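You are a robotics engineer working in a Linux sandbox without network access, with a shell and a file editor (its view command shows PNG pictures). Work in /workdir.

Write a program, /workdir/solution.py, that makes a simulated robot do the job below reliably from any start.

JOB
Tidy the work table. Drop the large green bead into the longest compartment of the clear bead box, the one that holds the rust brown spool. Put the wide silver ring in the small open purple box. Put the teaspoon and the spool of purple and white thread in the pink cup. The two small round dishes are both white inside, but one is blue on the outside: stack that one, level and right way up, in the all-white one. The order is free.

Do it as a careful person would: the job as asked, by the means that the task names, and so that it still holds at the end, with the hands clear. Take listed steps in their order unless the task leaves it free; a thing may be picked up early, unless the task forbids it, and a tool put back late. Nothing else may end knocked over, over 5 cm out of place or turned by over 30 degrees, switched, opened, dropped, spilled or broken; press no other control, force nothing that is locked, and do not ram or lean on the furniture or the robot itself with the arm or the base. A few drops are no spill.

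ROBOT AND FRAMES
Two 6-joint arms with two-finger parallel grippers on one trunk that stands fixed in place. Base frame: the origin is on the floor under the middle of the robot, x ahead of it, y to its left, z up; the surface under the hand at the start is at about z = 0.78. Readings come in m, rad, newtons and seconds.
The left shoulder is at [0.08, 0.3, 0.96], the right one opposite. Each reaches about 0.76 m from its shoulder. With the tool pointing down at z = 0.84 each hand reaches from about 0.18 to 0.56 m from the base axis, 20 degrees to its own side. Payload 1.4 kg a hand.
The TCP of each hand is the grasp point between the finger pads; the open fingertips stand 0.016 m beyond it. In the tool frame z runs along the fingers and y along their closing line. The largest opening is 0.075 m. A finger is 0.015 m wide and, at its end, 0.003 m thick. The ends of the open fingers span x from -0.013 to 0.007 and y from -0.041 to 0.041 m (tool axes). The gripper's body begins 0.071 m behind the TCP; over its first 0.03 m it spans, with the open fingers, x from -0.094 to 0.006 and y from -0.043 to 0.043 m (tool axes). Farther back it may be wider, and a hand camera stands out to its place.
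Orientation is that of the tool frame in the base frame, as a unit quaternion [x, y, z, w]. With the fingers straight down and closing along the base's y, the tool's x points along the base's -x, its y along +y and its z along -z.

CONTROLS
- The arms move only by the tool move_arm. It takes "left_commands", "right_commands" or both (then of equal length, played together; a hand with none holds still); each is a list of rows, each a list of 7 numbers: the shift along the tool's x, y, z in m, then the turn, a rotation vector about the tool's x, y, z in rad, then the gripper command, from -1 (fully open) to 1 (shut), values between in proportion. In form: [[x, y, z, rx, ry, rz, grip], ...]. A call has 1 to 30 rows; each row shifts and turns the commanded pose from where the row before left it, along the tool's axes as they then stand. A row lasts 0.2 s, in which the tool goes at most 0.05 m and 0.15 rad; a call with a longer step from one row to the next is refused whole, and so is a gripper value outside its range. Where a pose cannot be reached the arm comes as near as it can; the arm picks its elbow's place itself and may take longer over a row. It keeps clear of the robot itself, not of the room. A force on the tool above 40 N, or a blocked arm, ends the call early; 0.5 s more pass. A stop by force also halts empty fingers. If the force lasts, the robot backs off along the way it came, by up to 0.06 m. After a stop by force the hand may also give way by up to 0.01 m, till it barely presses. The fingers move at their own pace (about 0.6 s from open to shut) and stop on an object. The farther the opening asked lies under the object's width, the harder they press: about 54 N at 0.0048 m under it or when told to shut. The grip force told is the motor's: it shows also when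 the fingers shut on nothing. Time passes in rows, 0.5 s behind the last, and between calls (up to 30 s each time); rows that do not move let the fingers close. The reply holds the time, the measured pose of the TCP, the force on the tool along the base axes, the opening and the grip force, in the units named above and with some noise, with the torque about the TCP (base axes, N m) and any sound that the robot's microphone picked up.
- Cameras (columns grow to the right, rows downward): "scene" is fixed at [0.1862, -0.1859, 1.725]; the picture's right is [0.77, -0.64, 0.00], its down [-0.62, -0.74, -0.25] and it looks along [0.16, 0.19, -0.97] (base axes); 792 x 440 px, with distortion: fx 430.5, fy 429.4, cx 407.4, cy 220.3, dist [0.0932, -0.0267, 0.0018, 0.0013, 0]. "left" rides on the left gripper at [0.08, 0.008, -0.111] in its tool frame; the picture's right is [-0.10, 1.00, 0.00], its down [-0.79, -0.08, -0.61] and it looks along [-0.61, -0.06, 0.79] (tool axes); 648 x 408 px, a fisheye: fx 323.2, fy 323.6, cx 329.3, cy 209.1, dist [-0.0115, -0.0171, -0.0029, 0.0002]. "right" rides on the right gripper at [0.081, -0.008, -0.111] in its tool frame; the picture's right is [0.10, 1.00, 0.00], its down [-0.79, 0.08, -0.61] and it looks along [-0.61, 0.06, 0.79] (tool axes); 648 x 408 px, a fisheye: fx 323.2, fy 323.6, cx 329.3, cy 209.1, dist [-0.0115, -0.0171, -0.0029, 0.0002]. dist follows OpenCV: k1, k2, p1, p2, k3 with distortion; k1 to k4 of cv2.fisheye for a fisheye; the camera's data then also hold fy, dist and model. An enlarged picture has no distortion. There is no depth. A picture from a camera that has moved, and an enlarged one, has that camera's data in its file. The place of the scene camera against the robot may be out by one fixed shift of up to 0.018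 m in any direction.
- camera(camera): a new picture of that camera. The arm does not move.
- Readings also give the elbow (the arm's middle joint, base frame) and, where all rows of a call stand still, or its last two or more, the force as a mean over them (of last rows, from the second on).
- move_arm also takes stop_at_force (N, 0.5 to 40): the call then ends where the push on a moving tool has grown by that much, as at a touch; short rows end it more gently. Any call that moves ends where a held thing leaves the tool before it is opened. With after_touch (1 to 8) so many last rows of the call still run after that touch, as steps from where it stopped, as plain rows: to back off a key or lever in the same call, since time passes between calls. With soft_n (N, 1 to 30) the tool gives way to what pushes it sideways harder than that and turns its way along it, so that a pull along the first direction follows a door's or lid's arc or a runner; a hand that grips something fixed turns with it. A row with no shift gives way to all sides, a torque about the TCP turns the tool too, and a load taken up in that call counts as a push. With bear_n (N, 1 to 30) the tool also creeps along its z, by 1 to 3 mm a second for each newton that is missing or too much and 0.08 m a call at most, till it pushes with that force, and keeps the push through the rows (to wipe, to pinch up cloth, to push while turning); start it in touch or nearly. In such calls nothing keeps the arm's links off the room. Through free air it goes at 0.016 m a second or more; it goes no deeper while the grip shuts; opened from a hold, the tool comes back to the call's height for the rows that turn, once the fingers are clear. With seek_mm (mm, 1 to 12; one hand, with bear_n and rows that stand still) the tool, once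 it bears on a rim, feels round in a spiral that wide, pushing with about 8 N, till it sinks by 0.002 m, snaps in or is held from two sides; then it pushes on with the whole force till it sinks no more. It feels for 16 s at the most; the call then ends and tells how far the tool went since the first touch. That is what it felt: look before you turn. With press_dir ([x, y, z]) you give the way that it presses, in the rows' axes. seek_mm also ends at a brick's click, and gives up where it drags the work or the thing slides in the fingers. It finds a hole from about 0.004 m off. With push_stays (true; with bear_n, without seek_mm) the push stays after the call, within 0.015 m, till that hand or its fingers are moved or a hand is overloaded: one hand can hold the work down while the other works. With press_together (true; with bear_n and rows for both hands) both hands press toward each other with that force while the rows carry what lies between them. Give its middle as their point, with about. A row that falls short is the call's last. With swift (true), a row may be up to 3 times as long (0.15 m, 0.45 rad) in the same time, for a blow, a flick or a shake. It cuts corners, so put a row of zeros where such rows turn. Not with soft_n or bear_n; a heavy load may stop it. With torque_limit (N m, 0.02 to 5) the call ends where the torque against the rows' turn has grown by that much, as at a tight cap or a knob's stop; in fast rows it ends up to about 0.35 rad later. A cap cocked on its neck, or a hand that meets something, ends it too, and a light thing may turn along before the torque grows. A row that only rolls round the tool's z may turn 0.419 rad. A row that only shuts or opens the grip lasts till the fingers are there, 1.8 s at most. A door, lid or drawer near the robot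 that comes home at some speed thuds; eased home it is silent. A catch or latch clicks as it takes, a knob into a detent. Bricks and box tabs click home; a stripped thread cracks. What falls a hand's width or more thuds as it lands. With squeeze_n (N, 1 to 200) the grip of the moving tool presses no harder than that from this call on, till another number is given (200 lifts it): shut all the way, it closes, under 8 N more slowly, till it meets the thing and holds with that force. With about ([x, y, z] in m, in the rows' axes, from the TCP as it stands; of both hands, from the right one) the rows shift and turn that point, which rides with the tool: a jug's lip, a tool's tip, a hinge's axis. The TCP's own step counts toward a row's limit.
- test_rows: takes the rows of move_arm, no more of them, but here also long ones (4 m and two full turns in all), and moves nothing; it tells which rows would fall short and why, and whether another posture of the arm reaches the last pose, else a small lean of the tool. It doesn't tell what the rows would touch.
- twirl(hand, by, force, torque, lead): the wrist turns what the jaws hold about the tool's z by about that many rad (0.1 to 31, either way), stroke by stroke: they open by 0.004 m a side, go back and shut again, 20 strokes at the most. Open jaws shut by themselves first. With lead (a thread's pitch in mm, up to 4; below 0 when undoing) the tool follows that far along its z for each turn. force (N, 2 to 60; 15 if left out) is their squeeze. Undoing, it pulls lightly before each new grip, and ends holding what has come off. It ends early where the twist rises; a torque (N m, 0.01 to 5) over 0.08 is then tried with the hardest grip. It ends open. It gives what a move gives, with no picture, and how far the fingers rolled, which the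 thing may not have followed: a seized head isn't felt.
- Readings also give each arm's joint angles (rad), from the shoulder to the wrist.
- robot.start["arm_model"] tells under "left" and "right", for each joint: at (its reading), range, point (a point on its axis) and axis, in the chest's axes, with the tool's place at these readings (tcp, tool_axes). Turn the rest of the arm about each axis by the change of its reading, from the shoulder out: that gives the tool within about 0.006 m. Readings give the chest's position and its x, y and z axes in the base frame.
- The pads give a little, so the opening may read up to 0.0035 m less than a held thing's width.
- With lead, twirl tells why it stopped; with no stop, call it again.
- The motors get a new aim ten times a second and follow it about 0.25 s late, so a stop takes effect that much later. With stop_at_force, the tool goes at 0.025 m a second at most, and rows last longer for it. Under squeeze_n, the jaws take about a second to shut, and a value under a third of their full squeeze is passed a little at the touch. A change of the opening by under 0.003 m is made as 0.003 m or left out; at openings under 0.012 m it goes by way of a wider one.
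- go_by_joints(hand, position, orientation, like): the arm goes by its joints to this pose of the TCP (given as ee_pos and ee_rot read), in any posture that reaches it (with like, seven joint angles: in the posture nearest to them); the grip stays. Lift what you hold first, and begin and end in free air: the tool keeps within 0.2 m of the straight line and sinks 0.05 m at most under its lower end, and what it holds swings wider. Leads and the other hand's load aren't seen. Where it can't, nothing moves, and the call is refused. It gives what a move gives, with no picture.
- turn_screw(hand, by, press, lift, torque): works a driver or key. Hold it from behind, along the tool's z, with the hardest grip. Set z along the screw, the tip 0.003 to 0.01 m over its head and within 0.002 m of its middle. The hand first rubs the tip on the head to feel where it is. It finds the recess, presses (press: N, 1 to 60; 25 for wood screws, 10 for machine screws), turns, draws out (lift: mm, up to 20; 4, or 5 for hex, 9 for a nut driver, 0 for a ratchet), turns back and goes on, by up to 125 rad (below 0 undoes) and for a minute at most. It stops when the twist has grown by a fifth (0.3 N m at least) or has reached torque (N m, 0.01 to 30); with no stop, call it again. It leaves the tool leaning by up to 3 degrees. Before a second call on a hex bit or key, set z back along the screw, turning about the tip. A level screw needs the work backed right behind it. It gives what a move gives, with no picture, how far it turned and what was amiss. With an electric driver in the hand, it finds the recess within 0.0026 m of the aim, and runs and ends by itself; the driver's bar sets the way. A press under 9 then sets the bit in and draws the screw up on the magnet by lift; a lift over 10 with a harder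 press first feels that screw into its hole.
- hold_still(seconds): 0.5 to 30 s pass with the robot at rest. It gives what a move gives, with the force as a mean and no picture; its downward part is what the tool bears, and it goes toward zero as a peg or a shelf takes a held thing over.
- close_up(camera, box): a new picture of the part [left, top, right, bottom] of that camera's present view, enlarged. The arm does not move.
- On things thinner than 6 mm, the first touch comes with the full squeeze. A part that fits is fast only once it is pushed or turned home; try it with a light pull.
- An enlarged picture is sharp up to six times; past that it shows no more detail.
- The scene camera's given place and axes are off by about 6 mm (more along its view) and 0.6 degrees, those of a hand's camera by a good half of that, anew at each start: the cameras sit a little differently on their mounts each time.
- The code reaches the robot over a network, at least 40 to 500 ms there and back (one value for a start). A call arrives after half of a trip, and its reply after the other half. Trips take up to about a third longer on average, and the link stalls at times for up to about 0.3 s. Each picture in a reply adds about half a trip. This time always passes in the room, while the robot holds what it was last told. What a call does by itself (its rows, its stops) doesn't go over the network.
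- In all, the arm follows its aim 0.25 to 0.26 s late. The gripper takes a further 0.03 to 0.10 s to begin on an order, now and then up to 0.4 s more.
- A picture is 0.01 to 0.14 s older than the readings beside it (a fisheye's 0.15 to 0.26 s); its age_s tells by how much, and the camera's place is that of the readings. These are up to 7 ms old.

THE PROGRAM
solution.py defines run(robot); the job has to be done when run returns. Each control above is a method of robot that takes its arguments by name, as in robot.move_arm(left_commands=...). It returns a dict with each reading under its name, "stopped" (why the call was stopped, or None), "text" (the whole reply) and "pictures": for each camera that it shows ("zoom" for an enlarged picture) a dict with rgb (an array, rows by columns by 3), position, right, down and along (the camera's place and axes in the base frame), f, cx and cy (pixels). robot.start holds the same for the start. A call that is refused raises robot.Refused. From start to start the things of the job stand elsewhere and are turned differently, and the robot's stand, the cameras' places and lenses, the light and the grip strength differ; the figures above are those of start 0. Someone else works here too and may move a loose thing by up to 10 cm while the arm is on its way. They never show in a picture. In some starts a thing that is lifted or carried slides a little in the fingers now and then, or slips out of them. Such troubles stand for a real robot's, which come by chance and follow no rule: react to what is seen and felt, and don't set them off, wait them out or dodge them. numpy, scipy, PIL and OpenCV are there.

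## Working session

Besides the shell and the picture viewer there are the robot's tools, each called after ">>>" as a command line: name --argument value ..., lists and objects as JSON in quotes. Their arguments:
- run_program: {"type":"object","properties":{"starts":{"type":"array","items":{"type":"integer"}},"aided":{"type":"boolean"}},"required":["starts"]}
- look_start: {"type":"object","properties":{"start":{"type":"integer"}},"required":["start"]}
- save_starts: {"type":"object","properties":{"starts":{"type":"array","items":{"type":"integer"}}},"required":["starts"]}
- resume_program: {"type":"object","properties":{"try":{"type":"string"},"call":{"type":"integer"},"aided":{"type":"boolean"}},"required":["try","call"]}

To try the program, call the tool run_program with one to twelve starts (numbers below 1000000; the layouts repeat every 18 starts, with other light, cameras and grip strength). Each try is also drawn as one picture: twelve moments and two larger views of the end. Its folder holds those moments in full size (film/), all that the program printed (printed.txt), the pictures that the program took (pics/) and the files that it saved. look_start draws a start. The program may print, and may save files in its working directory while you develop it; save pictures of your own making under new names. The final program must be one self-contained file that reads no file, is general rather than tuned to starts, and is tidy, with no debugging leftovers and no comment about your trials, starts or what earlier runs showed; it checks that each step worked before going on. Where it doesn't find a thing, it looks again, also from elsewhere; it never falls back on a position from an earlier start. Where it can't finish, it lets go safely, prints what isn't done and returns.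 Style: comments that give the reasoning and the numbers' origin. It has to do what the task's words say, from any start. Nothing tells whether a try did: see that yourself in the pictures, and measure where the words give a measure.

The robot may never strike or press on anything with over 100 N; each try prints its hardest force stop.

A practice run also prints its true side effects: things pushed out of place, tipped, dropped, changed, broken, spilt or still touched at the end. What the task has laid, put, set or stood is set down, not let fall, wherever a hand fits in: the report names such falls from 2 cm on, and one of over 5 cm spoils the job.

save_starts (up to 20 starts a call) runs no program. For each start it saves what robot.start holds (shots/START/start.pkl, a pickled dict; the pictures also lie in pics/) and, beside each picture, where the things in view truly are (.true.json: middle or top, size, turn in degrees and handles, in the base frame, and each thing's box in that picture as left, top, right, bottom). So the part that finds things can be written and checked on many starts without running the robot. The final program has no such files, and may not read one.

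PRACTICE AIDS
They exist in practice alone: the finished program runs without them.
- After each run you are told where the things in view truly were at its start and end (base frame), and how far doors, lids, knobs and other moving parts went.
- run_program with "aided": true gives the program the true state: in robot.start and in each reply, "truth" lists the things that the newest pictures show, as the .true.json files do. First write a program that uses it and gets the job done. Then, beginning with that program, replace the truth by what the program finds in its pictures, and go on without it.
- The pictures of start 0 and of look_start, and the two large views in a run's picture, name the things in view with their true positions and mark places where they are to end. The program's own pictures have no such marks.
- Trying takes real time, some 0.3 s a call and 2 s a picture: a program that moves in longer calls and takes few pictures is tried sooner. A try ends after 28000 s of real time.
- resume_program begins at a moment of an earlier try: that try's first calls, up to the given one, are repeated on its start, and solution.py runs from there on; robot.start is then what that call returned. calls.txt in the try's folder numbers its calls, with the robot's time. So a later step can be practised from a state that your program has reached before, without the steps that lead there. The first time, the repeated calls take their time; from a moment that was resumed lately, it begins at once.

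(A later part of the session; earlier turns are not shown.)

```bash
cd /workdir && cat src/c_things.py
```

```text
# ------------------------------------------------------------------ the things

def circle(radius, z, count=24):
    return radius * level(np.arange(count) * 2 * np.pi / count) + z * UP


def circles(*profile):
    return np.concatenate([circle(radius, z) for radius, z in profile])


def block_edges(middle, half):
    """Points along a block's edges, which a fisheye shows bent."""
    points = np.stack(grid(*[np.linspace(-1, 1, 5)] * 3), -1)
    return np.unique(middle + half * points[(np.abs(points) == 1).sum(1) >= 2], axis=0)


def lathed(profile, thickness, order=(0, 1, 2)):
    """Distance to a wall of this thickness whose line (radius, z) is turned about the z axis."""
    starts, steps = np.array(profile[:-1]), np.diff(profile, axis=0)

    def distance(points):
        x, y, z = (points[..., k] for k in order)
        r, nearest = np.hypot(x, y), np.inf
        for (r0, z0), (dr, dz) in zip(starts, steps):
            along = np.clip(((r - r0) * dr + (z - z0) * dz) / (dr * dr + dz * dz), 0, 1)
            nearest = np.minimum(nearest, np.hypot(r - r0 - along * dr, z - z0 - along * dz))
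        return nearest - thickness / 2
    return distance


def blocks(*corners):
    """Distance to blocks, each given by its lowest and its highest corner."""
    def distance(points):
        nearest = np.inf
        for low, high in corners:
            beyond = np.maximum(low - points, points - high)
            nearest = np.minimum(nearest, np.linalg.norm(np.maximum(beyond, 0), axis=-1) + np.minimum(beyond.max(-1), 0))
        return nearest
    return distance


class Shape:
    """A kind of thing in its own frame, which has its origin under the thing's middle.

    layers: for each colour the convex parts that show in it. hole: a part that does not.
    distance: of points from the solid thing. period: the turn after which it looks the same.
    unseen: parts that take up room but are not looked for."""

    def __init__(self, layers, distance, period=0.0, hole=None, unseen=()):
        self.layers, self.distance, self.period, self.hole = layers, distance, period, hole
        shown = np.concatenate([part for parts in layers.values() for part in parts])
        self.points = np.concatenate([shown, *unseen])
        self.radius = np.hypot(*shown[:, :2].T).max()
        self.middle = (shown[:, 2].min() + shown[:, 2].max()) / 2 * UP

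    def signed_parts(self, colour):
        return [(1, part) for part in self.layers[colour]] + ([] if self.hole is None else [(-1, self.hole)])


DISH_RADIUS, DISH_HEIGHT = 0.055, 0.024
NESTED = 0.011                      # how much higher one dish stands in the other
DISH_WALL = lathed([(0.0, 0.003), (0.032, 0.003), (0.0535, 0.0225)], 0.005)
CUP_FLOOR, CUP_HEIGHT, CUP_INSIDE = 0.004, 0.075, (0.0255, 0.039)    # inside radius at floor and rim
SPOOL_RADIUS, SPOOL_HALF = 0.019, 0.0455
BOX_FLOOR = 0.003
# The teaspoon's handle as (x, height, half width), and its bowl.
HANDLE = np.array([[-0.070, 0.002, 0.004], [-0.052, 0.002, 0.0047], [-0.010, 0.009, 0.0035], [0.025, 0.0125, 0.0025]])
HANDLE_PARTS = [np.array([[x, side * half, z + up] for x, z, half in HANDLE[k:k + 2] for side in (-1, 1) for up in (-0.001, 0.001)])
                for k in range(3)]
BOWL = np.concatenate([circle(1, 0) * [0.023, 0.0145, 0] + [0.047, 0, 0.012],
                       circle(1, 0, 12) * [0.012, 0.0075, 0] + [0.047, 0, 0.003]])
# The bead box: the long compartment runs along x; its spool lies toward -x.
CASE_HALF, CASE_HEIGHT, CELL_Y, CELL_HALF = np.array([0.121, 0.086]), 0.038, -0.0215, 0.020
RUST_MIDDLE = np.array([-0.044, CELL_Y, 0.033])

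SHAPES = {
    "bead": Shape({"green": [circles((0.0055, 0.0), (0.0085, 0.004), (0.0085, 0.010), (0.0055, 0.014))]},
                  lathed([(0.0, 0.007), (0.002, 0.007)], 0.014)),
    "ring": Shape({"silver": [circles((0.0145, 0.003), (0.013, 0.006))]},
                  lathed([(0.0115, 0.0029), (0.0115, 0.0031)], 0.006), hole=circle(0.009, 0.005)),
    "purple box": Shape({"purple": [block_edges([0, 0, 0.013], [0.043, 0.043, 0.013])]},
                        blocks(([-0.043, -0.043, 0], [0.043, 0.043, BOX_FLOOR]),
                               *[([-0.043, y, 0], [0.043, y + 0.003, 0.026]) for y in (-0.043, 0.04)],
                               *[([x, -0.043, 0], [x + 0.003, 0.043, 0.026]) for x in (-0.043, 0.04)]), np.pi / 2),
    "cup": Shape({"pink": [circles((0.028, 0.0), (0.0415, CUP_HEIGHT))]},
                 lathed([(0.0, 0.0025), (0.027, 0.0025), (0.0405, 0.0735)], 0.003)),
    "spool": Shape({"spool": [circles((0.012, -SPOOL_HALF), *[(0.0185, x) for x in np.linspace(-0.039, 0.039, 4)],
                                      (0.012, SPOOL_HALF))[:, [2, 0, 1]] + SPOOL_RADIUS * UP]},
                   lambda p: lathed([(0.013, -0.04), (0.013, 0.04)], 0.012, (1, 2, 0))(p - SPOOL_RADIUS * UP), np.pi),
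    # What shows of the spool and the spoon once they stand in the cup.
    "spool's top": Shape({"yellow": [circle(0.013, 0.0)]}, None),
    "spoon's handle": Shape({"silver": HANDLE_PARTS[:2]}, None),
    "spoon": Shape({"silver": [BOWL, *HANDLE_PARTS]},
                   blocks(([-0.07, -0.005, 0], [-0.02, 0.005, 0.008]), ([-0.02, -0.004, 0.005], [0.025, 0.004, 0.014]),
                          ([0.025, -0.0145, 0], [0.07, 0.0145, 0.014])), 2 * np.pi),
    "white dish": Shape({"white": [circles((0.033, 0.0), (DISH_RADIUS, DISH_HEIGHT))]}, DISH_WALL),
    "blue dish": Shape({"white": [circle(DISH_RADIUS, DISH_HEIGHT)]}, DISH_WALL, unseen=[circle(0.033, 0.0)]),
    "bead box": Shape({"clear": [np.concatenate([block_edges([0, 0, 0], [*CASE_HALF - 0.004, 0]),
                                                 block_edges([0, 0, CASE_HEIGHT], [*CASE_HALF, 0])])],
                       "rust": [block_edges(RUST_MIDDLE, [0.042, 0.015, 0.002])]},
                      blocks(([*-CASE_HALF, 0], [CASE_HALF[0], CELL_Y - CELL_HALF, CASE_HEIGHT]),
                             ([-CASE_HALF[0], CELL_Y + CELL_HALF, 0], [*CASE_HALF, CASE_HEIGHT]),
                             ([*-CASE_HALF, 0], [0, 0, CASE_HEIGHT]), ([*-CASE_HALF, 0], [*CASE_HALF, 0.002]),
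                             ([CASE_HALF[0] - 0.005, -CASE_HALF[1], 0], [*CASE_HALF, CASE_HEIGHT])), 2 * np.pi),
}


class Thing:
    """A thing at a pose: its origin and its axes as columns."""

    def __init__(self, name, position, axes):
        self.name, self.shape, self.position, self.axes = name, SHAPES[name], position, axes
        self.contrast = self.seen = 0.0     # how well it matched, and how much of it was in sight

    def at(self, points):
        return self.position + points @ self.axes.T

    @property
    def middle(self):
        return self.at(self.shape.middle)

    def own(self, points):
        return (points - self.position) @ self.axes

    def distance(self, points):
        return self.shape.distance(self.own(points))

    def into(self, tcp, axes):
        """This thing, posed in a tool's axes."""
        return Thing(self.name, (self.position - tcp) @ axes, axes.T @ self.axes)

    def out_of(self, tcp, axes):
        """This thing, posed in a tool's axes, back in the base frame."""
        return Thing(self.name, tcp + axes @ self.position, axes @ self.axes)

    @property
    def level_ways(self):
        return ANY_WAY[[0, 1, 5] if self.shape.period else [0, 1]]

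    def moved(self, shift, swing=(0, 0, 0)):
        """This thing shifted, and turned about its middle."""
        axes = turn(swing) @ self.axes
        return Thing(self.name, self.middle + shift - axes @ self.shape.middle, axes)

    def outlines(self, view, colour):
        return [(sign, cv2.convexHull(view.pixels(self.at(part)).astype(np.float32))[:, 0])
                for sign, part in self.shape.signed_parts(colour)]

    def silhouette(self, view, colour):
        mask = np.zeros(view.clear.shape, np.uint8)
        for sign, outline in self.outlines(view, colour):
            cv2.fillConvexPoly(mask, np.round(outline * 8).astype(np.int32), int(sign > 0), shift=3)
        return mask


def stances(name):
    """The thing over the origin, in each way that it can come to rest."""
    lying = Thing(name, np.zeros(3), np.eye(3))
    return [lying, lying.moved((SPOOL_HALF - SPOOL_RADIUS) * UP, [0, -np.pi / 2, 0])] if name == "spool" else [lying]


def apart(a, b):
    """How far the points of a thing are from where they were, allowing for its symmetry."""
    return cdist(a.at(a.shape.points), b.at(b.shape.points)).min(1).max()


# ------------------------------------------------------------------ finding things

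# A thing that is there shows a contrast of 0.55 to 0.95; look-alikes mostly under 0.5, and 0.6 at the most.
FAIR, SURE, CERTAIN = 0.4, 0.55, 0.68
RIM_SEEN = 0.45                     # a dish shows an edge round 0.7 to 0.95 of its rim, less behind the fingers
# The ways a fit may move a thing, each by a first step: shifts, then turns.
ANY_WAY = np.diag([0.003, 0.003, 0.003, 0.05, 0.05, 0.05])


def sum_inside(row_sums, outline):
    """The sum of an image inside a convex outline, from its running sums along the
    rows (Green's theorem). It changes smoothly with the outline, which a fit needs."""
    closed = np.concatenate([outline, outline[:1]])
    marks = np.concatenate([[0], np.cumsum(np.linalg.norm(np.diff(closed, axis=0), axis=1))])
    at = np.linspace(0, marks[-1], 161)
    x, y = np.interp(at, marks, closed[:, 0]), np.interp(at, marks, closed[:, 1])
    return map_coordinates(row_sums, [(y[1:] + y[:-1]) / 2 + 1, (x[1:] + x[:-1]) / 2 + 0.5],
                           order=1, mode="nearest") @ np.diff(y)


def telling(view, others):
    """How much each pixel tells: nothing where it shows the hand or another known thing."""
    weight = view.clear.astype(np.float32)
    for other in others:
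        for colour in other.shape.layers:
            weight *= 1 - other.silhouette(view, colour) * view.colour(colour)
    return weight


def fit(thing, views, ways, others=()):
    return best_fit([thing], views, ways, others)


def best_fit(guesses, views, ways, others):
    """Move the best of the guesses in the given ways till its outlines best enclose its colours."""
    weights = [telling(view, others) for view in views]
    sums = [(view, colour, np.pad((2 * view.colour(colour) - 1) * weight, 1).cumsum(1))
            for view, weight in zip(views, weights) for colour in guesses[0].shape.layers]

    def match(trial):
        return sum(sign * sum_inside(row_sums, outline) for view, colour, row_sums in sums
                   for sign, outline in trial.outlines(view, colour))

    def cost(x):    # the first term holds back what the pictures do not tell
        return 0.5 * x @ x - match(thing.moved(*np.split(x @ ways, 2)))

    thing, x = max(guesses, key=match), np.zeros(len(ways))
    for size in (1.5, 0.5):
        x = minimize(cost, x, method="Nelder-Mead", options={
            "initial_simplex": x + size * np.vstack([np.zeros(len(x)), np.eye(len(x))]),
            "xatol": 0.05, "fatol": 1.0, "maxfev": 60 * len(x)}).x
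    return judged(thing.moved(*np.split(x @ ways, 2)), views, weights)


def judged(thing, views, weights):
    """Note how much more of its colour lies within the thing's outline than just outside."""
    contrasts = []
    for colour in thing.shape.layers:
        inside, round_it, seen = np.zeros(2), np.zeros(2), [0.0]
        for view, weight in zip(views, weights):
            mask = thing.silhouette(view, colour)
            band = (cv2.dilate(mask, np.ones((13, 13), np.uint8)) - cv2.dilate(mask, np.ones((3, 3), np.uint8))) * view.clear
            inside += (view.colour(colour) * weight * mask).sum(), (weight * mask).sum()
            round_it += (view.colour(colour) * weight * band).sum(), band.sum()
            area = sum(sign * cv2.contourArea(outline) for sign, outline in thing.outlines(view, colour))
            seen.append(min(1.0, (weight * mask).sum() / (area + 1)))
        contrasts.append((inside[0] / (inside[1] + 10) - round_it[0] / (round_it[1] + 10), max(seen)))
    thing.contrast, thing.seen = np.mean(contrasts, 0)
    return thing


def best_views(thing, views):
    """The five views that show the most of a thing."""
    points = thing.at(thing.shape.points)[None]
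    return sorted(views, key=lambda view: -view.sees(points).mean() ** 2 * view.sharpness(thing.middle))[:5]


def likely_places(stance, views, low, high, ground, others, count=3):
    """Where between the corners low and high a thing may stand so, at the heights that ground
    gives: the best matches of its outline from above with the mean of the views' colours."""
    shape = stance.shape
    step = 0.002 if shape.radius < 0.1 else 0.004
    half = int((shape.radius + 0.012) / step)
    points = plane_points(np.subtract(low, half * step), np.add(high, half * step), step, stance.middle[2])
    points[..., 2] += ground(points)
    weights = [telling(view, others) for view in views]
    maps = {colour: overhead(views, [view.colour(colour) for view in views], points, weights) for colour in shape.layers}
    headings = np.arange(0, shape.period + 1e-6, 0.006 / shape.radius)
    scores = []
    for heading in headings:
        score = 0
        for colour in shape.layers:
            mask = np.zeros((2 * half + 1,) * 2, np.uint8)
            for sign, part in shape.signed_parts(colour):
                flat = (stance.at(part) @ turn(heading * UP).T)[:, 1::-1] / step + half
                cv2.fillConvexPoly(mask, cv2.convexHull(np.round(flat * 8).astype(np.int32)), int(sign > 0), shift=3)
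            band = cv2.dilate(mask, np.ones((9, 9), np.uint8)) - mask
            score += cv2.matchTemplate(maps[colour], (mask / mask.sum() - band / band.sum()).astype(np.float32), cv2.TM_CCORR)
        scores.append(score)
    best, turned, places = np.max(scores, 0), np.argmax(scores, 0), []
    for _ in range(count):
        i, j = np.unravel_index(best.argmax(), best.shape)
        if best[i, j] < 0.1:
            break
        places.append(stance.moved(points[i + half, j + half] - stance.middle, headings[turned[i, j]] * UP))
        cv2.circle(best, (int(j), int(i)), int(shape.radius / step), 0, -1)
    return places


def candidates(name, views, low, high, ground, others):
    """All fair matches of a thing standing on that ground, the best first."""
    found = [fit(guess, best_views(guess, views), guess.level_ways, others)
             for stance in stances(name) for guess in likely_places(stance, views, low, high, ground, others)]
    return sorted((thing for thing in found if thing.contrast > FAIR and thing.seen > 0.4), key=lambda thing: -thing.contrast)


def rust_in_place(case, views):
    """Whether the bead box has stayed, by its rust brown spool. The box itself has too faint an outline for a view
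    or two. From low down the walls hide up to three quarters of the spool, but what shows must be in its place."""
    area = inside = round_about = 0
    for view in views:
        place, rust = case.silhouette(view, "rust") * view.clear, view.colour("rust") * view.clear
        surround = view.covered([case.at(block_edges(RUST_MIDDLE, [0.1, 0.05, 0.002]))])
        area, inside, round_about = area + place.sum(), inside + (rust * place).sum(), round_about + (rust * surround).sum()
    return inside > max(0.15 * area, 0.5 * round_about, 10)


def rim_pixels(view, middle):
    """Going outward from a dish's bright middle, the first steep fall in brightness on each line."""
    spokes = view.pixels(middle) + np.arange(10, 200)[:, None, None] * circle(1, 0, 120)[:, :2]
    light, clear = (cv2.remap(image, spokes.astype(np.float32), None, cv2.INTER_LINEAR)
                    for image in (view.light, view.clear.astype(np.float32)))
    fall = light[:-4] - light[4:]
    edge = (fall[:-1] > 0.1) & (fall[:-1] > fall[1:]) & np.minimum.accumulate(clear > 0.99)[5:]
    return spokes[edge.argmax(0) + 2, np.arange(120)][edge.any(0)]


def fit_rim(dish, views):
    """Fit a dish's place and slant to the edge of its white inside, which stands out against glare and
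    grey walls too. Its contrast is then the share of the rim in which such an edge was found."""
    def gaps(x):    # in pixels, from each edge point to the rim
        rim = dish.moved(*np.split(x @ ANY_WAY[:5], 2)).at(circle(DISH_RADIUS - 0.001, DISH_HEIGHT, 90))
        return np.concatenate([
            np.interp(heading_of(found - middle), heading_of(outline), np.hypot(*outline.T), period=2 * np.pi)
            - np.hypot(*(found - middle).T) for view, middle, found in zip(views, middles, edges)
            for outline in [view.pixels(rim) - middle]])

    middles = [view.pixels(dish.at(DISH_HEIGHT * UP)) for view in views]
    edges, x = [rim_pixels(view, dish.at(DISH_HEIGHT * UP)) for view in views], np.zeros(5)
    for noise in (8.0, 3.0, 1.0):
        x = least_squares(lambda x: np.append(softened(gaps(x)[:, None] / noise), 0.6 * x), x, max_nfev=20).x
    new = dish.moved(*np.split(x @ ANY_WAY[:5], 2))
    new.contrast = (np.abs(gaps(x)) < 1.5).sum() / (120 * len(views))
    return new


class Slab:
    """A level rectangle that things can lie on: it encloses the large patches of its
    colour, or only the one under a thing that stands on it."""

    def __init__(self, colour, views, top, under=None):
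        points = plane_points(REACH_LOW, REACH_HIGH, 0.004, top)
        weights = [telling(view, [under] if under else []) for view in views]
        patch = overhead(views, [view.colour(colour) for view in views], points, weights) > 0.5
        near = np.linalg.norm(points - under.position, axis=-1) < under.shape.radius if under else np.ones_like(patch)
        patch = patch | near if under else patch
        _, labels, stats, _ = cv2.connectedComponentsWithStats(
            cv2.morphologyEx(patch.astype(np.uint8), cv2.MORPH_OPEN, np.ones((4, 4), np.uint8)))
        kept = [label for label in np.unique(labels[near]) if label and stats[label, cv2.CC_STAT_AREA] > 300]
        middle, size, angle = cv2.minAreaRect(points[np.isin(labels, kept)][:, :2].astype(np.float32)) if kept else ((0, 0), (0, 0), 0)
        self.middle, self.half, self.axes = np.array([*middle, top]), np.array(size) / 2 + 0.003, turn(rad(angle) * UP)

    def beside(self, points):
        """How far points lie outside its edges."""
        return (np.abs((points - self.middle) @ self.axes)[..., :2] - self.half).max(-1)
```

```bash
cd /workdir && cat src/e_jobs.py
```

```text
# ------------------------------------------------------------------ the five jobs

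HEADINGS = rad(np.arange(-180, 180, 15))
SLANTS = rad([-25, -10, 0, 8, 14, 20, 27, 34, 40])      # of the fingers along a long thing
NO_PLACE = -1000.0                  # the score of a hold in which a thing cannot go into its goal


class Options:
    """Tool poses to choose from. Costs are reckoned in millimetres of lost clearance. The hand
    comes by the stops of way, and leaves to go; both are given as offsets from the pose."""

    def __init__(self, tcps, axes, cost, way=None, go=0.06 * UP):
        self.tcps, self.axes, self.cost = tcps, axes, cost
        if way is None:     # down to a thing on the table: a look from far, one from just over it, a last stop
            way = [0.058 * UP - 0.05 * axes[..., 2], 0.036 * UP, 0.01 * UP]
        *self.way, self.go = (np.broadcast_to(offset, tcps.shape) for offset in (*way, go))

    def __getitem__(self, index):
        return Options(self.tcps[index], self.axes[index], self.cost[index], [stop[index] for stop in self.way], self.go[index])

    def course(self, arm):
        """The postures at all stops of the way in, at the pose, and at the end of the way out."""
        return np.array([arm.kin.solve(self.tcps + offset, self.axes) for offset in (*self.way, 0, self.go)])


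def pinch(points, axes, depth):
    """The TCPs that bring these points between the pads, with the fingers' lowest corner depth below."""
    x, z = grid(np.arange(-0.03, 0.0061, 0.001), np.arange(TIP - 0.025, TIP + 1e-6, 0.001))
    pad = np.stack([x, 0 * x, z], -1)[x >= np.interp(-z, -FINGER[:, 0], FINGER[:, 1]) - 1e-6]
    heights = axes[:, 2] @ pad.T
    heights -= heights.min(1, keepdims=True) + depth
    weights = np.exp(-(heights / 0.0012) ** 2 - ((pad - [0, 0, TIP]) ** 2).sum(1) / 0.02 ** 2)
    return points - apply(axes, weights @ pad / weights.sum(1, keepdims=True))


def round_about(point, depth, cost_of_tilt):
    """Grasps from above of a thing that is round about the vertical through this point."""
    heading, tilt = grid(HEADINGS, rad([-24, -12, 0, 12, 24, 34, 42, 48]))
    axes = tool_axes(heading, tilt)
    return Options(pinch(point, axes, depth), axes, cost_of_tilt * np.abs(tilt))


def slanting(toward, camera, slant, aside):
    """Tool axes for a long thing that lies along toward: the fingers slant that way and lean
    aside round it; the camera is ahead of them (1) or behind them (-1)."""
    return turn(aside[:, None] * toward) @ tool_axes(heading_of(toward) + np.pi * (camera > 0), -camera * slant)


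def lowered(held, axes, own_point, places, floor):
    """The TCPs that bring a point of the held thing over these places, and its lowest point to floor."""
    tcps = places - axes @ held.at(own_point)
    tcps[:, 2] = floor - (axes[:, 2] @ held.at(held.shape.points).T).min(1)
    return tcps


def hanging(direction, heading, lean, aside):
    """Tool axes that point a direction of the tool's x-z plane down, with the fingers toward
    heading; its upper end then leans back toward the hand by lean, and sideways by aside."""
    tilt = np.arctan2(direction[0], direction[2])
    heading = heading + np.pi * (tilt < 0)
    return turn(aside[:, None] * level(heading)) @ tool_axes(heading, tilt - np.sign(tilt) * lean)


def room_in_cup(cup, points):
    """How far inside the cup's wall these points are; ample for those above its rim."""
    own = cup.own(points)
    inside = np.interp(own[..., 2], [CUP_FLOOR, CUP_HEIGHT], CUP_INSIDE) - np.hypot(own[..., 0], own[..., 1])
    return np.where(own[..., 2] < CUP_HEIGHT + 0.01, inside, 1.0).min(-1)


def slid(arm, views, shifts, swings, others):
    """The held thing as the views show it, if it has slid by about one of these shifts along itself and
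    swung by about one of these angles round the pads. Across itself it cannot slide far and stay held."""
    thing, (tcp, axes) = arm.carried(), arm.pose
    along, normal, lever = thing.axes[:, 0], axes[:, 1], thing.middle - tcp - TIP / 2 * axes[:, 2]
    guesses = [thing.moved(turn(swing * normal) @ (lever + shift * along) - lever, swing * normal)
               for shift, swing in zip(*grid(shifts, swings))]
    ways = np.array([[*0.003 * along, 0, 0, 0], [*0.0004 * np.cross(normal, along), 0, 0, 0],
                     [*0.05 * np.cross(normal, lever), *0.05 * normal]])
    return best_fit(guesses, views, ways, others)


class Job:
    """One thing and where it goes."""
    name = goal = None
    opening = width = None      # fingers apart on the way in; least and most reading on the thing
    squeeze = 25                # newtons
    looks = 2                   # at so many stops of the way to the goal the hand looks
    watched = False             # whether the other hand then looks on from the side
    after = ()                  # what has to be in the goal first
    elevations = (1.4, 0.9, 0.9)    # of the looks that check the outcome

    def grasps(self, thing):
        raise NotImplementedError

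    def places(self, bench, arm, held):
        raise NotImplementedError

    def least_score(self, bench):
        """With no better score for its place, the thing is rather laid out anew and taken again."""
        return NO_PLACE

    def in_hand(self, bench, arm, view, beside):
        """The held thing as the hand's view and the views from beside show it; None if they do not."""
        return None

    def spot(self, bench):
        """Where to look for the thing once it is in its goal."""
        return bench.things[self.goal].middle

    def sees_goal(self, bench, views):
        return bench.follow_up(self.goal, views)

    def resting(self, bench, views):
        """The thing as these views show it in its goal; None if it is not rightly there."""
        raise NotImplementedError


class BeadJob(Job):
    name, goal, opening, width = "bead", "bead box", 0.036, (0.009, 0.021)
    elevations = (1.4, 1.1, 1.1)

    def grasps(self, thing):
        return round_about(thing.middle, 0.006, 6)

    def places(self, bench, arm, held):
        """As deep in the free half of the compartment as the fingers fit. The box is far off,
        so the hand leans over its front rows."""
        case = bench.things[self.goal]
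        heading, tilt, roll, along, fall = grid(rad(np.arange(-60, 61, 15)), rad(np.arange(20, 71, 7)),
                                                rad(np.arange(-120, 121, 20)), [0.04, 0.065], np.arange(0.012, 0.046, 0.004))
        axes = tool_axes(heading, tilt, roll)
        places = case.at(np.stack([along, np.full_like(along, CELL_Y), 0 * along], -1))
        tcps = lowered(held, axes, held.shape.middle, places, case.position[2] + 0.002 + fall)
        over = 0.045 * UP - 0.02 * axes[:, :, 2]
        return Options(tcps, axes, 500 * fall + 60 * np.abs(along - 0.06), [over, 0.35 * over], over)

    def spot(self, bench):
        return bench.things[self.goal].at(np.array([0.06, CELL_Y, 0.01]))

    def resting(self, bench, views):
        """The walls may hide it from some sides, so each view is tried by itself."""
        case = bench.things[self.goal]
        floor = case.at(np.array([0, CELL_Y, 0.002]))
        half = np.abs(case.axes[:2, :2]) @ [CASE_HALF[0], CELL_HALF]
        for view in views:
            for thing in candidates(self.name, [view], floor[:2] - half, floor[:2] + half, lambda points: floor[2], []):
                x, y, _ = case.own(thing.middle)
                if abs(y - CELL_Y) < CELL_HALF - 0.003 and abs(x) < CASE_HALF[0]:
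                    return thing
        return None


class RingJob(Job):
    name, goal, opening, width = "ring", "purple box", 0.047, (0.022, 0.032)

    def grasps(self, thing):
        # The ring is 6 mm high, so the fingertips go right down to the table.
        return round_about(thing.middle - 0.0015 * UP, 0.003, 10)

    def places(self, bench, arm, held):
        box = bench.things[self.goal]
        heading, tilt, roll, fall = grid(HEADINGS, rad([0, 12, 24, 34]), rad(np.arange(-180, 180, 45)), [0.005, 0.008, 0.012, 0.016])
        axes = tool_axes(heading, tilt, roll)
        slant = np.arccos(np.clip(axes[:, 2] @ held.axes[:, 2], -1, 1))
        tcps = lowered(held, axes, held.shape.middle, box.position, box.position[2] + BOX_FLOOR + fall)
        return Options(tcps, axes, 1200 * fall + 10 * slant, [0.075 * UP, 0.03 * UP, 0.01 * UP])

    def resting(self, bench, views):
        box = bench.things[self.goal]
        floor = box.at(BOX_FLOOR * UP)
        for thing in candidates(self.name, views, floor[:2] - 0.04, floor[:2] + 0.04, lambda points: floor[2], []):
            if np.abs(box.own(thing.middle)[:2]).max() < 0.035:
                return thing
        return None


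class DishJob(Job):
    """The dish is wider than the fingers open, so it is pinched by its wall, one finger in it and one under it."""
    name, goal, opening, width, squeeze = "blue dish", "white dish", 0.02, (0.007, 0.015), 45
    SLOPE = rad(42)

    def grasps(self, thing):
        heading, roll = grid(rad(np.arange(-180, 180, 7.5)), rad([-90, 90]))
        axes = thing.axes @ tool_axes(heading, np.pi / 2 - self.SLOPE, roll)
        rim, back = thing.at(0.0225 * UP - 0.0535 * level(heading)), -axes[:, :, 2]
        # The pads widen toward -x, so their middle is 4 mm that way. The thin lip gives no hold; from a centimetre
        # under it the wall reads 11 mm thick, most of it outside the rim's line, so the fingers keep 3.5 mm that way.
        return Options(rim + axes @ [0.004, 0, 0.014 - TIP] - 0.0035 * np.sign(axes[:, 2:, 1]) * axes[:, :, 1], axes, 0 * heading,
                       [0.07 * back + 0.04 * UP, 0.04 * back, 0.012 * back], 0.04 * UP)

    def places(self, bench, arm, held):
        under = bench.things[self.goal]
        axes = turn(rad(np.arange(-180, 180, 7.5))[:, None] * UP) @ held.axes.T
        tcps = under.position + (NESTED + 0.003) * UP - axes @ held.position
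        return Options(tcps, axes, np.zeros(len(axes)), [0.06 * UP, 0.025 * UP, 0.01 * UP], -0.04 * axes[:, :, 2])

    def in_hand(self, bench, arm, view, beside):
        dish = fit_rim(arm.carried(), [view])
        return dish if dish.contrast > RIM_SEEN else None

    @staticmethod
    def stacked(rim, under):
        """Whether a rim is level, and as high as that of a dish in the one under it."""
        return rim.contrast > RIM_SEEN and rim.axes[2, 2] > np.cos(rad(6)) and abs(rim.position[2] - under.position[2] - NESTED) < 0.006

    def sees_goal(self, bench, views):
        """The upper dish hides the lower one, so the stack is known by its rim's height."""
        under = bench.things[self.goal]
        old = under.position
        for rim in candidates(self.name, views, old[:2] - STRAYING, old[:2] + STRAYING, lambda points: old[2] + NESTED, []):
            rim = fit_rim(rim, views)
            if self.stacked(rim, under):
                if np.linalg.norm((rim.position - old)[:2]) > 0.02:
                    bench.things[self.goal] = under.moved((rim.position - old) * [1, 1, 0])
                return True
        return bench.follow_up(self.goal, views)

    def resting(self, bench, views):
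        under = bench.things[self.goal]
        dish = fit_rim(Thing(self.name, under.position + NESTED * UP, np.eye(3)), views)
        return dish if self.stacked(dish, under) and np.linalg.norm((dish.position - under.position)[:2]) < 0.012 else None


class SpoolJob(Job):
    """The spool is longer than the cup is wide. It is taken near one end with the fingers slanting
    along it, so that it can be stood up in the cup without the hand lying flat."""
    name, goal, opening, width, watched = "spool", "cup", 0.056, (0.03, 0.042), True
    elevations = (1.0, 1.0, 1.0)    # from straight above one looks through its core

    def grasps(self, thing):
        if abs(thing.axes[2, 0]) > 0.7:     # it has come to stand on end
            return round_about(thing.middle + 0.031 * UP, 0.007, 0)
        end, from_middle, camera, slant, aside = grid([-1, 1], [0.0, 0.025, 0.031], [-1, 1], SLANTS, rad([-20, -10, 0, 10, 20]))
        toward = end[:, None] * thing.axes[:, 0]        # from the fingers to the end that goes down
        axes = slanting(toward, camera, slant, aside)
        tcps = pinch(thing.middle - from_middle[:, None] * toward, axes, 0.010)
        return Options(tcps, axes, 10 * np.abs(aside) + 300 * np.abs(from_middle - 0.025) + 20 * np.maximum(0.3 - slant, 0))

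    def places(self, bench, arm, held):
        cup = bench.things[self.goal]
        end = np.sign(held.axes[:, 0] @ (held.middle - [0, 0, TIP / 2]))
        heading, lean, aside, fall = grid(HEADINGS, rad([-6, 0, 6, 12]), rad([-8, 0, 8]), [0.003, 0.007, 0.012, 0.018, 0.026, 0.035])
        axes = hanging(end * held.axes[:, 0], heading, lean, aside)
        foot = held.shape.middle + [end * SPOOL_HALF, 0, 0]
        tcps = lowered(held, axes, foot, cup.position, cup.position[2] + CUP_FLOOR + fall)
        room = room_in_cup(cup, in_base(tcps, axes, held.at(held.shape.points)))
        cost = 700 * fall + 30 * np.hypot(lean, aside) + 3000 * np.maximum(0.003 - room, 0)
        at_rim = (CUP_HEIGHT - CUP_FLOOR - fall)[:, None] * UP
        return Options(tcps, axes, cost, [at_rim + 0.03 * UP, at_rim + 0.008 * UP, at_rim - 0.016 * UP, 0.015 * UP])[room > 0]

    def least_score(self, bench):
        return NO_PLACE if self.name in bench.laid_anew else -16        # that of a fall of 2.5 cm

    def in_hand(self, bench, arm, view, beside):
        # It is still above the cup, so what is seen of the cup bounds it.
        spool = slid(arm, [view, *beside[-1:]], [-0.012, 0, 0.012], rad(np.arange(-40, 41, 5)), bench.besides(self.name, self.goal))
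        return spool if spool.contrast > FAIR else None

    def resting(self, bench, views):
        """Its top stands out of the cup; its foot is as nearly under that as the wall allows."""
        cup = bench.things[self.goal]
        guesses = [Thing("spool's top", cup.at(np.array([x, y, CUP_FLOOR + 2 * SPOOL_HALF])), np.eye(3))
                   for x, y in zip(*grid(*[np.arange(-0.03, 0.031, 0.0075)] * 2))]
        top = best_fit(guesses, views, ANY_WAY[:3], [])
        x, y, z = cup.own(top.position)
        if top.contrast < FAIR or np.hypot(x, y) > 0.036 or not 0.085 < z < 0.11:
            return None
        foot = cup.at(np.array([x, y, 0]) * min(1, 0.007 / (np.hypot(x, y) + 1e-9)) + CUP_FLOOR * UP)
        along = unit(top.position - foot)
        axes = turn(heading_of(along) * UP) @ turn([0, -np.arcsin(along[2]), 0])
        return Thing(self.name, top.position - axes @ [SPOOL_HALF, 0, SPOOL_RADIUS], axes)


class SpoonJob(Job):
    """The spoon goes in bowl first beside the spool, and is held slantwise like it. It would tip the light cup if that were empty."""
    name, goal, opening, width, watched, looks = "spoon", "cup", 0.028, (0.002, 0.013), True, 4
    after = ("spool",)
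    elevations = (0.8, 0.8, 1.2)
    POINT = np.array([0.07, 0, 0.011])      # the bowl's tip

    def grasps(self, thing):
        along, camera, slant, aside = grid([-0.018, -0.026, -0.034], [-1, 1], SLANTS, rad([-10, 0, 10]))
        axes = slanting(thing.axes[:, 0], camera, slant, aside)
        points = thing.at(np.stack([along, 0 * along, np.full_like(along, 0.005)], -1))
        # The fingertips just touch the table; when the hand leans, the lower one does.
        higher = self.opening / 2 * np.abs(np.sin(aside)) - 0.001
        return Options(pinch(points, axes, 0.005) + higher[:, None] * UP, axes, 25 * np.abs(aside) - 150 * along + 20 * np.maximum(0.1 - slant, 0))

    def places(self, bench, arm, held):
        """The bowl goes down by the wall, beyond the spool (side 1) or on the hand's side of it."""
        cup, spool = bench.things[self.goal], bench.things["spool"]
        heading, lean, side, fall = grid(HEADINGS, rad([-10, -5, 0, 5, 10, 15]), [-1, 1], [0.012, 0.018, 0.026, 0.035])
        axes = hanging(held.axes[:, 0], heading, lean, 0 * lean)
        outward = side[:, None] * level(heading)
        # The bowl is 9 mm deep, and its middle 23 mm from its tip.
        radius = np.interp(CUP_FLOOR + fall + 0.023, [CUP_FLOOR, CUP_HEIGHT], CUP_INSIDE) - 0.009
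        tcps = lowered(held, axes, np.array([0.047, 0, 0.007]), cup.position + radius[:, None] * outward, cup.position[2] + CUP_FLOOR + fall)
        # Where the spool leans, and where the handle would push its top aside, is the worse side.
        leans = outward @ (spool.middle + np.sign(spool.axes[2, 0]) * SPOOL_HALF * spool.axes[:, 0] - cup.position)
        cost = 400 * fall + 3 * (side < 0) + 500 * (leans + np.maximum(leans + SPOOL_RADIUS - radius + 0.06 * np.tan(side * lean), 0))
        # The other hand has to see it between the pads from their side, which it cannot do from far round the cup.
        cost += 14 * np.maximum(0.6 - np.abs(axes[:, :2, 1] @ unit((cup.position - bench.other(arm).kin.base)[:2])), 0)
        # The point passes the spool's top far out, and only then, just over the rim, comes inward.
        out = (CUP_INSIDE[1] - 0.005 - ((tcps + axes @ held.at(self.POINT) - cup.position) * outward).sum(1))[:, None] * outward
        at_rim = (CUP_HEIGHT - CUP_FLOOR - fall)[:, None] * UP
        over, back = at_rim + 0.04 * UP + out, -level(heading)
        # The first two stops are off to the side, so that the watching hand sees what lies behind the spoon.
        way = [over + 0.05 * back, over + 0.025 * back, over, at_rim + 0.008 * UP + out, at_rim - 0.002 * UP + 0.5 * out, 0.5 * at_rim]
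        return Options(tcps, axes, cost, way, 0.06 * UP - 0.03 * axes[:, :, 2])

    def in_hand(self, bench, arm, view, beside):
        if len(beside) < 3:
            return None
        spoon = slid(arm, beside[-1:], [-0.014, -0.007, 0, 0.007, 0.014], rad(np.arange(-45, 46, 2.5)), bench.besides(self.name))
        return spoon if spoon.contrast > 0.3 else None

    def resting(self, bench, views):
        cup, guesses = bench.things[self.goal], []
        for heading, lean, back in zip(*grid(rad(np.arange(-180, 180, 7.5)), rad(np.arange(0, 41, 4)), [-0.018, 0.0, 0.018])):
            axes = turn(heading * UP) @ turn([0, np.pi / 2 + lean, 0])
            tip = cup.at((CUP_FLOOR + 0.003) * UP) + back * level(heading)
            guesses.append(Thing("spoon's handle", tip - axes @ self.POINT, axes))
        handle = best_fit(guesses, views, ANY_WAY[:5], bench.besides(self.name))
        spoon = Thing(self.name, handle.position, handle.axes)
        return spoon if handle.contrast > 0.3 and -0.01 < room_in_cup(cup, spoon.at(self.POINT)[None]) < 0.04 else None


# Small things first; the spool before the spoon, which then fills the gap that is left.
JOBS = [BeadJob(), RingJob(), DishJob(), SpoolJob(), SpoonJob()]


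# ------------------------------------------------------------------ choosing poses

def rate(bench, arm, options, opening, skip=(), held=None, held_skip=()):
    """A score for each option: room round the hand and in the joints, less its cost."""
    course = options.course(arm)
    slack = arm.slack(course).min(0)
    plain = np.where(slack > 0.04, 25 * np.minimum(slack, 0.22) - options.cost - arm.dislike(course[0]), -np.inf)
    scores = np.full(len(plain), -np.inf)
    order = np.argsort(-plain)[:np.isfinite(plain).sum()]
    for first in range(0, len(order), 300):
        some = order[first:first + 300]
        if plain[some[0]] < scores.max() - 8:   # the rest could hardly catch up
            break
        fingers, rest = np.full(len(some), 0.008), np.full(len(some), 0.025)
        for q in np.roll(course[::-1], -1, axis=0):     # the pose itself first, as it rules out the most
            now = bench.clearances(arm, q[some], opening, skip)
            fingers, rest = np.minimum(fingers, now[0]), np.minimum(rest, now[1])
            if held is not None:
                rest = np.minimum(rest, 0.006 + bench.load_clearance(arm, held, q[some], held_skip) * 4)
            keep = (fingers > 0.0015) & (rest > 0.004)
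            some, fingers, rest = some[keep], fingers[keep], rest[keep]
            if not len(some):
                break
        scores[some] = plain[some] + 1200 * (fingers - 0.008) + 500 * (rest - 0.025)
    return scores


def plan_place(bench, arm, job, held, stop=None):
    """Score and best pose to let go in. If the hand is at a stop of its way there, it would rather stay on that way."""
    options = job.places(bench, arm, held)
    if stop is not None:
        tcp, axes = arm.pose
        options.cost = (options.cost + 12 * np.linalg.norm(turn_between(axes, options.axes), axis=1)
                        + 200 * np.linalg.norm(options.tcps + options.way[stop] - tcp, axis=1))
    # The dish's lower finger has to go right down to the other dish's wall.
    skip = (job.name, job.goal) if isinstance(job, DishJob) else (job.name,)
    scores = rate(bench, arm, options, job.width[1] + 0.006, skip, held, (job.name, job.goal, *job.after))
    least = job.least_score(bench) if stop is None else NO_PLACE
    return (scores.max(), options[scores.argmax()]) if (scores > least).any() else (-np.inf, None)


def plan_grasp(bench, job):
    """Score, arm and grasp that do best for both taking the thing and putting it down. The score
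    is minus infinity if the grasp only serves to lay the thing out anew."""
    thing, best, plan = bench.things[job.name], -np.inf, (-np.inf, None, None)
    options = job.grasps(thing)
    for arm in bench.arms:
        scores, tried = rate(bench, arm, options, job.opening, (job.name,)), []
        for k in np.argsort(-scores):
            if scores[k] + 6 <= best or len(tried) == 24:       # no place scores over 6
                break
            held = thing.into(options.tcps[k], options.axes[k])
            # Grasps that hold the thing alike would be put down alike.
            mark = np.append(held.axes[:, 0 if thing.shape.period else 2] * thing.shape.radius, held.middle)
            if all(np.linalg.norm(mark - earlier) > 0.004 for earlier in tried):
                tried.append(mark)
                place = plan_place(bench, arm, job, held)[0]
                total = scores[k] + max(place, job.least_score(bench) - 15)     # the detour has its own risks
                if total > best:
                    best, plan = total, (scores[k] + place, arm, options[k])
    return plan


def plan_laying(bench, arm, job):
    """A pose in which to lay the held thing down again: where it was taken or, if it cannot be
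    taken to its goal from there, on free table nearby and turned so that it can."""
    def prospect(option):
        bench.things[job.name] = held.out_of(option.tcps, option.axes)
        score = plan_grasp(bench, job)[0]
        del bench.things[job.name]
        return score

    tcp, axes, held = arm.taken_at
    back = Options(tcp[None], axes[None], np.zeros(1))[0]
    if np.isfinite(prospect(back)):
        return back
    x, y, swing = grid(*[np.arange(-0.16, 0.161, 0.04)] * 2, rad(np.arange(-180, 180, 30)))
    tcps = tcp + np.stack([x, y, np.full_like(x, TABLE - bench.ground(held.out_of(tcp, axes).middle))], -1)
    turned = turn(swing[:, None] * UP) @ axes
    points = in_base(tcps, turned, held.at(held.shape.points))
    room = np.minimum(bench.distance(points, give=0.1), TRUNK(points) - 0.04).min(1)
    options = Options(tcps, turned, 20 * np.hypot(x, y) - 200 * np.minimum(room, 0.07))
    fitting = (room > 0.025) & (bench.ground(points).max(1) == TABLE) & bench.surely_table(points).all(1)
    scores = np.full(len(x), -np.inf)
    scores[fitting] = rate(bench, arm, options[fitting], job.opening)
    # The best spot for each way of turning it; the first with a good prospect will do.
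    spots = [np.where(swing == angle, scores, -np.inf).argmax() for angle in np.unique(swing[np.isfinite(scores)])]
    best, plan = -np.inf, back
    for k in sorted(spots, key=lambda k: -scores[k]):
        if best < -8 and (score := prospect(options[k])) > best:
            best, plan = score, options[k]
    return plan
```

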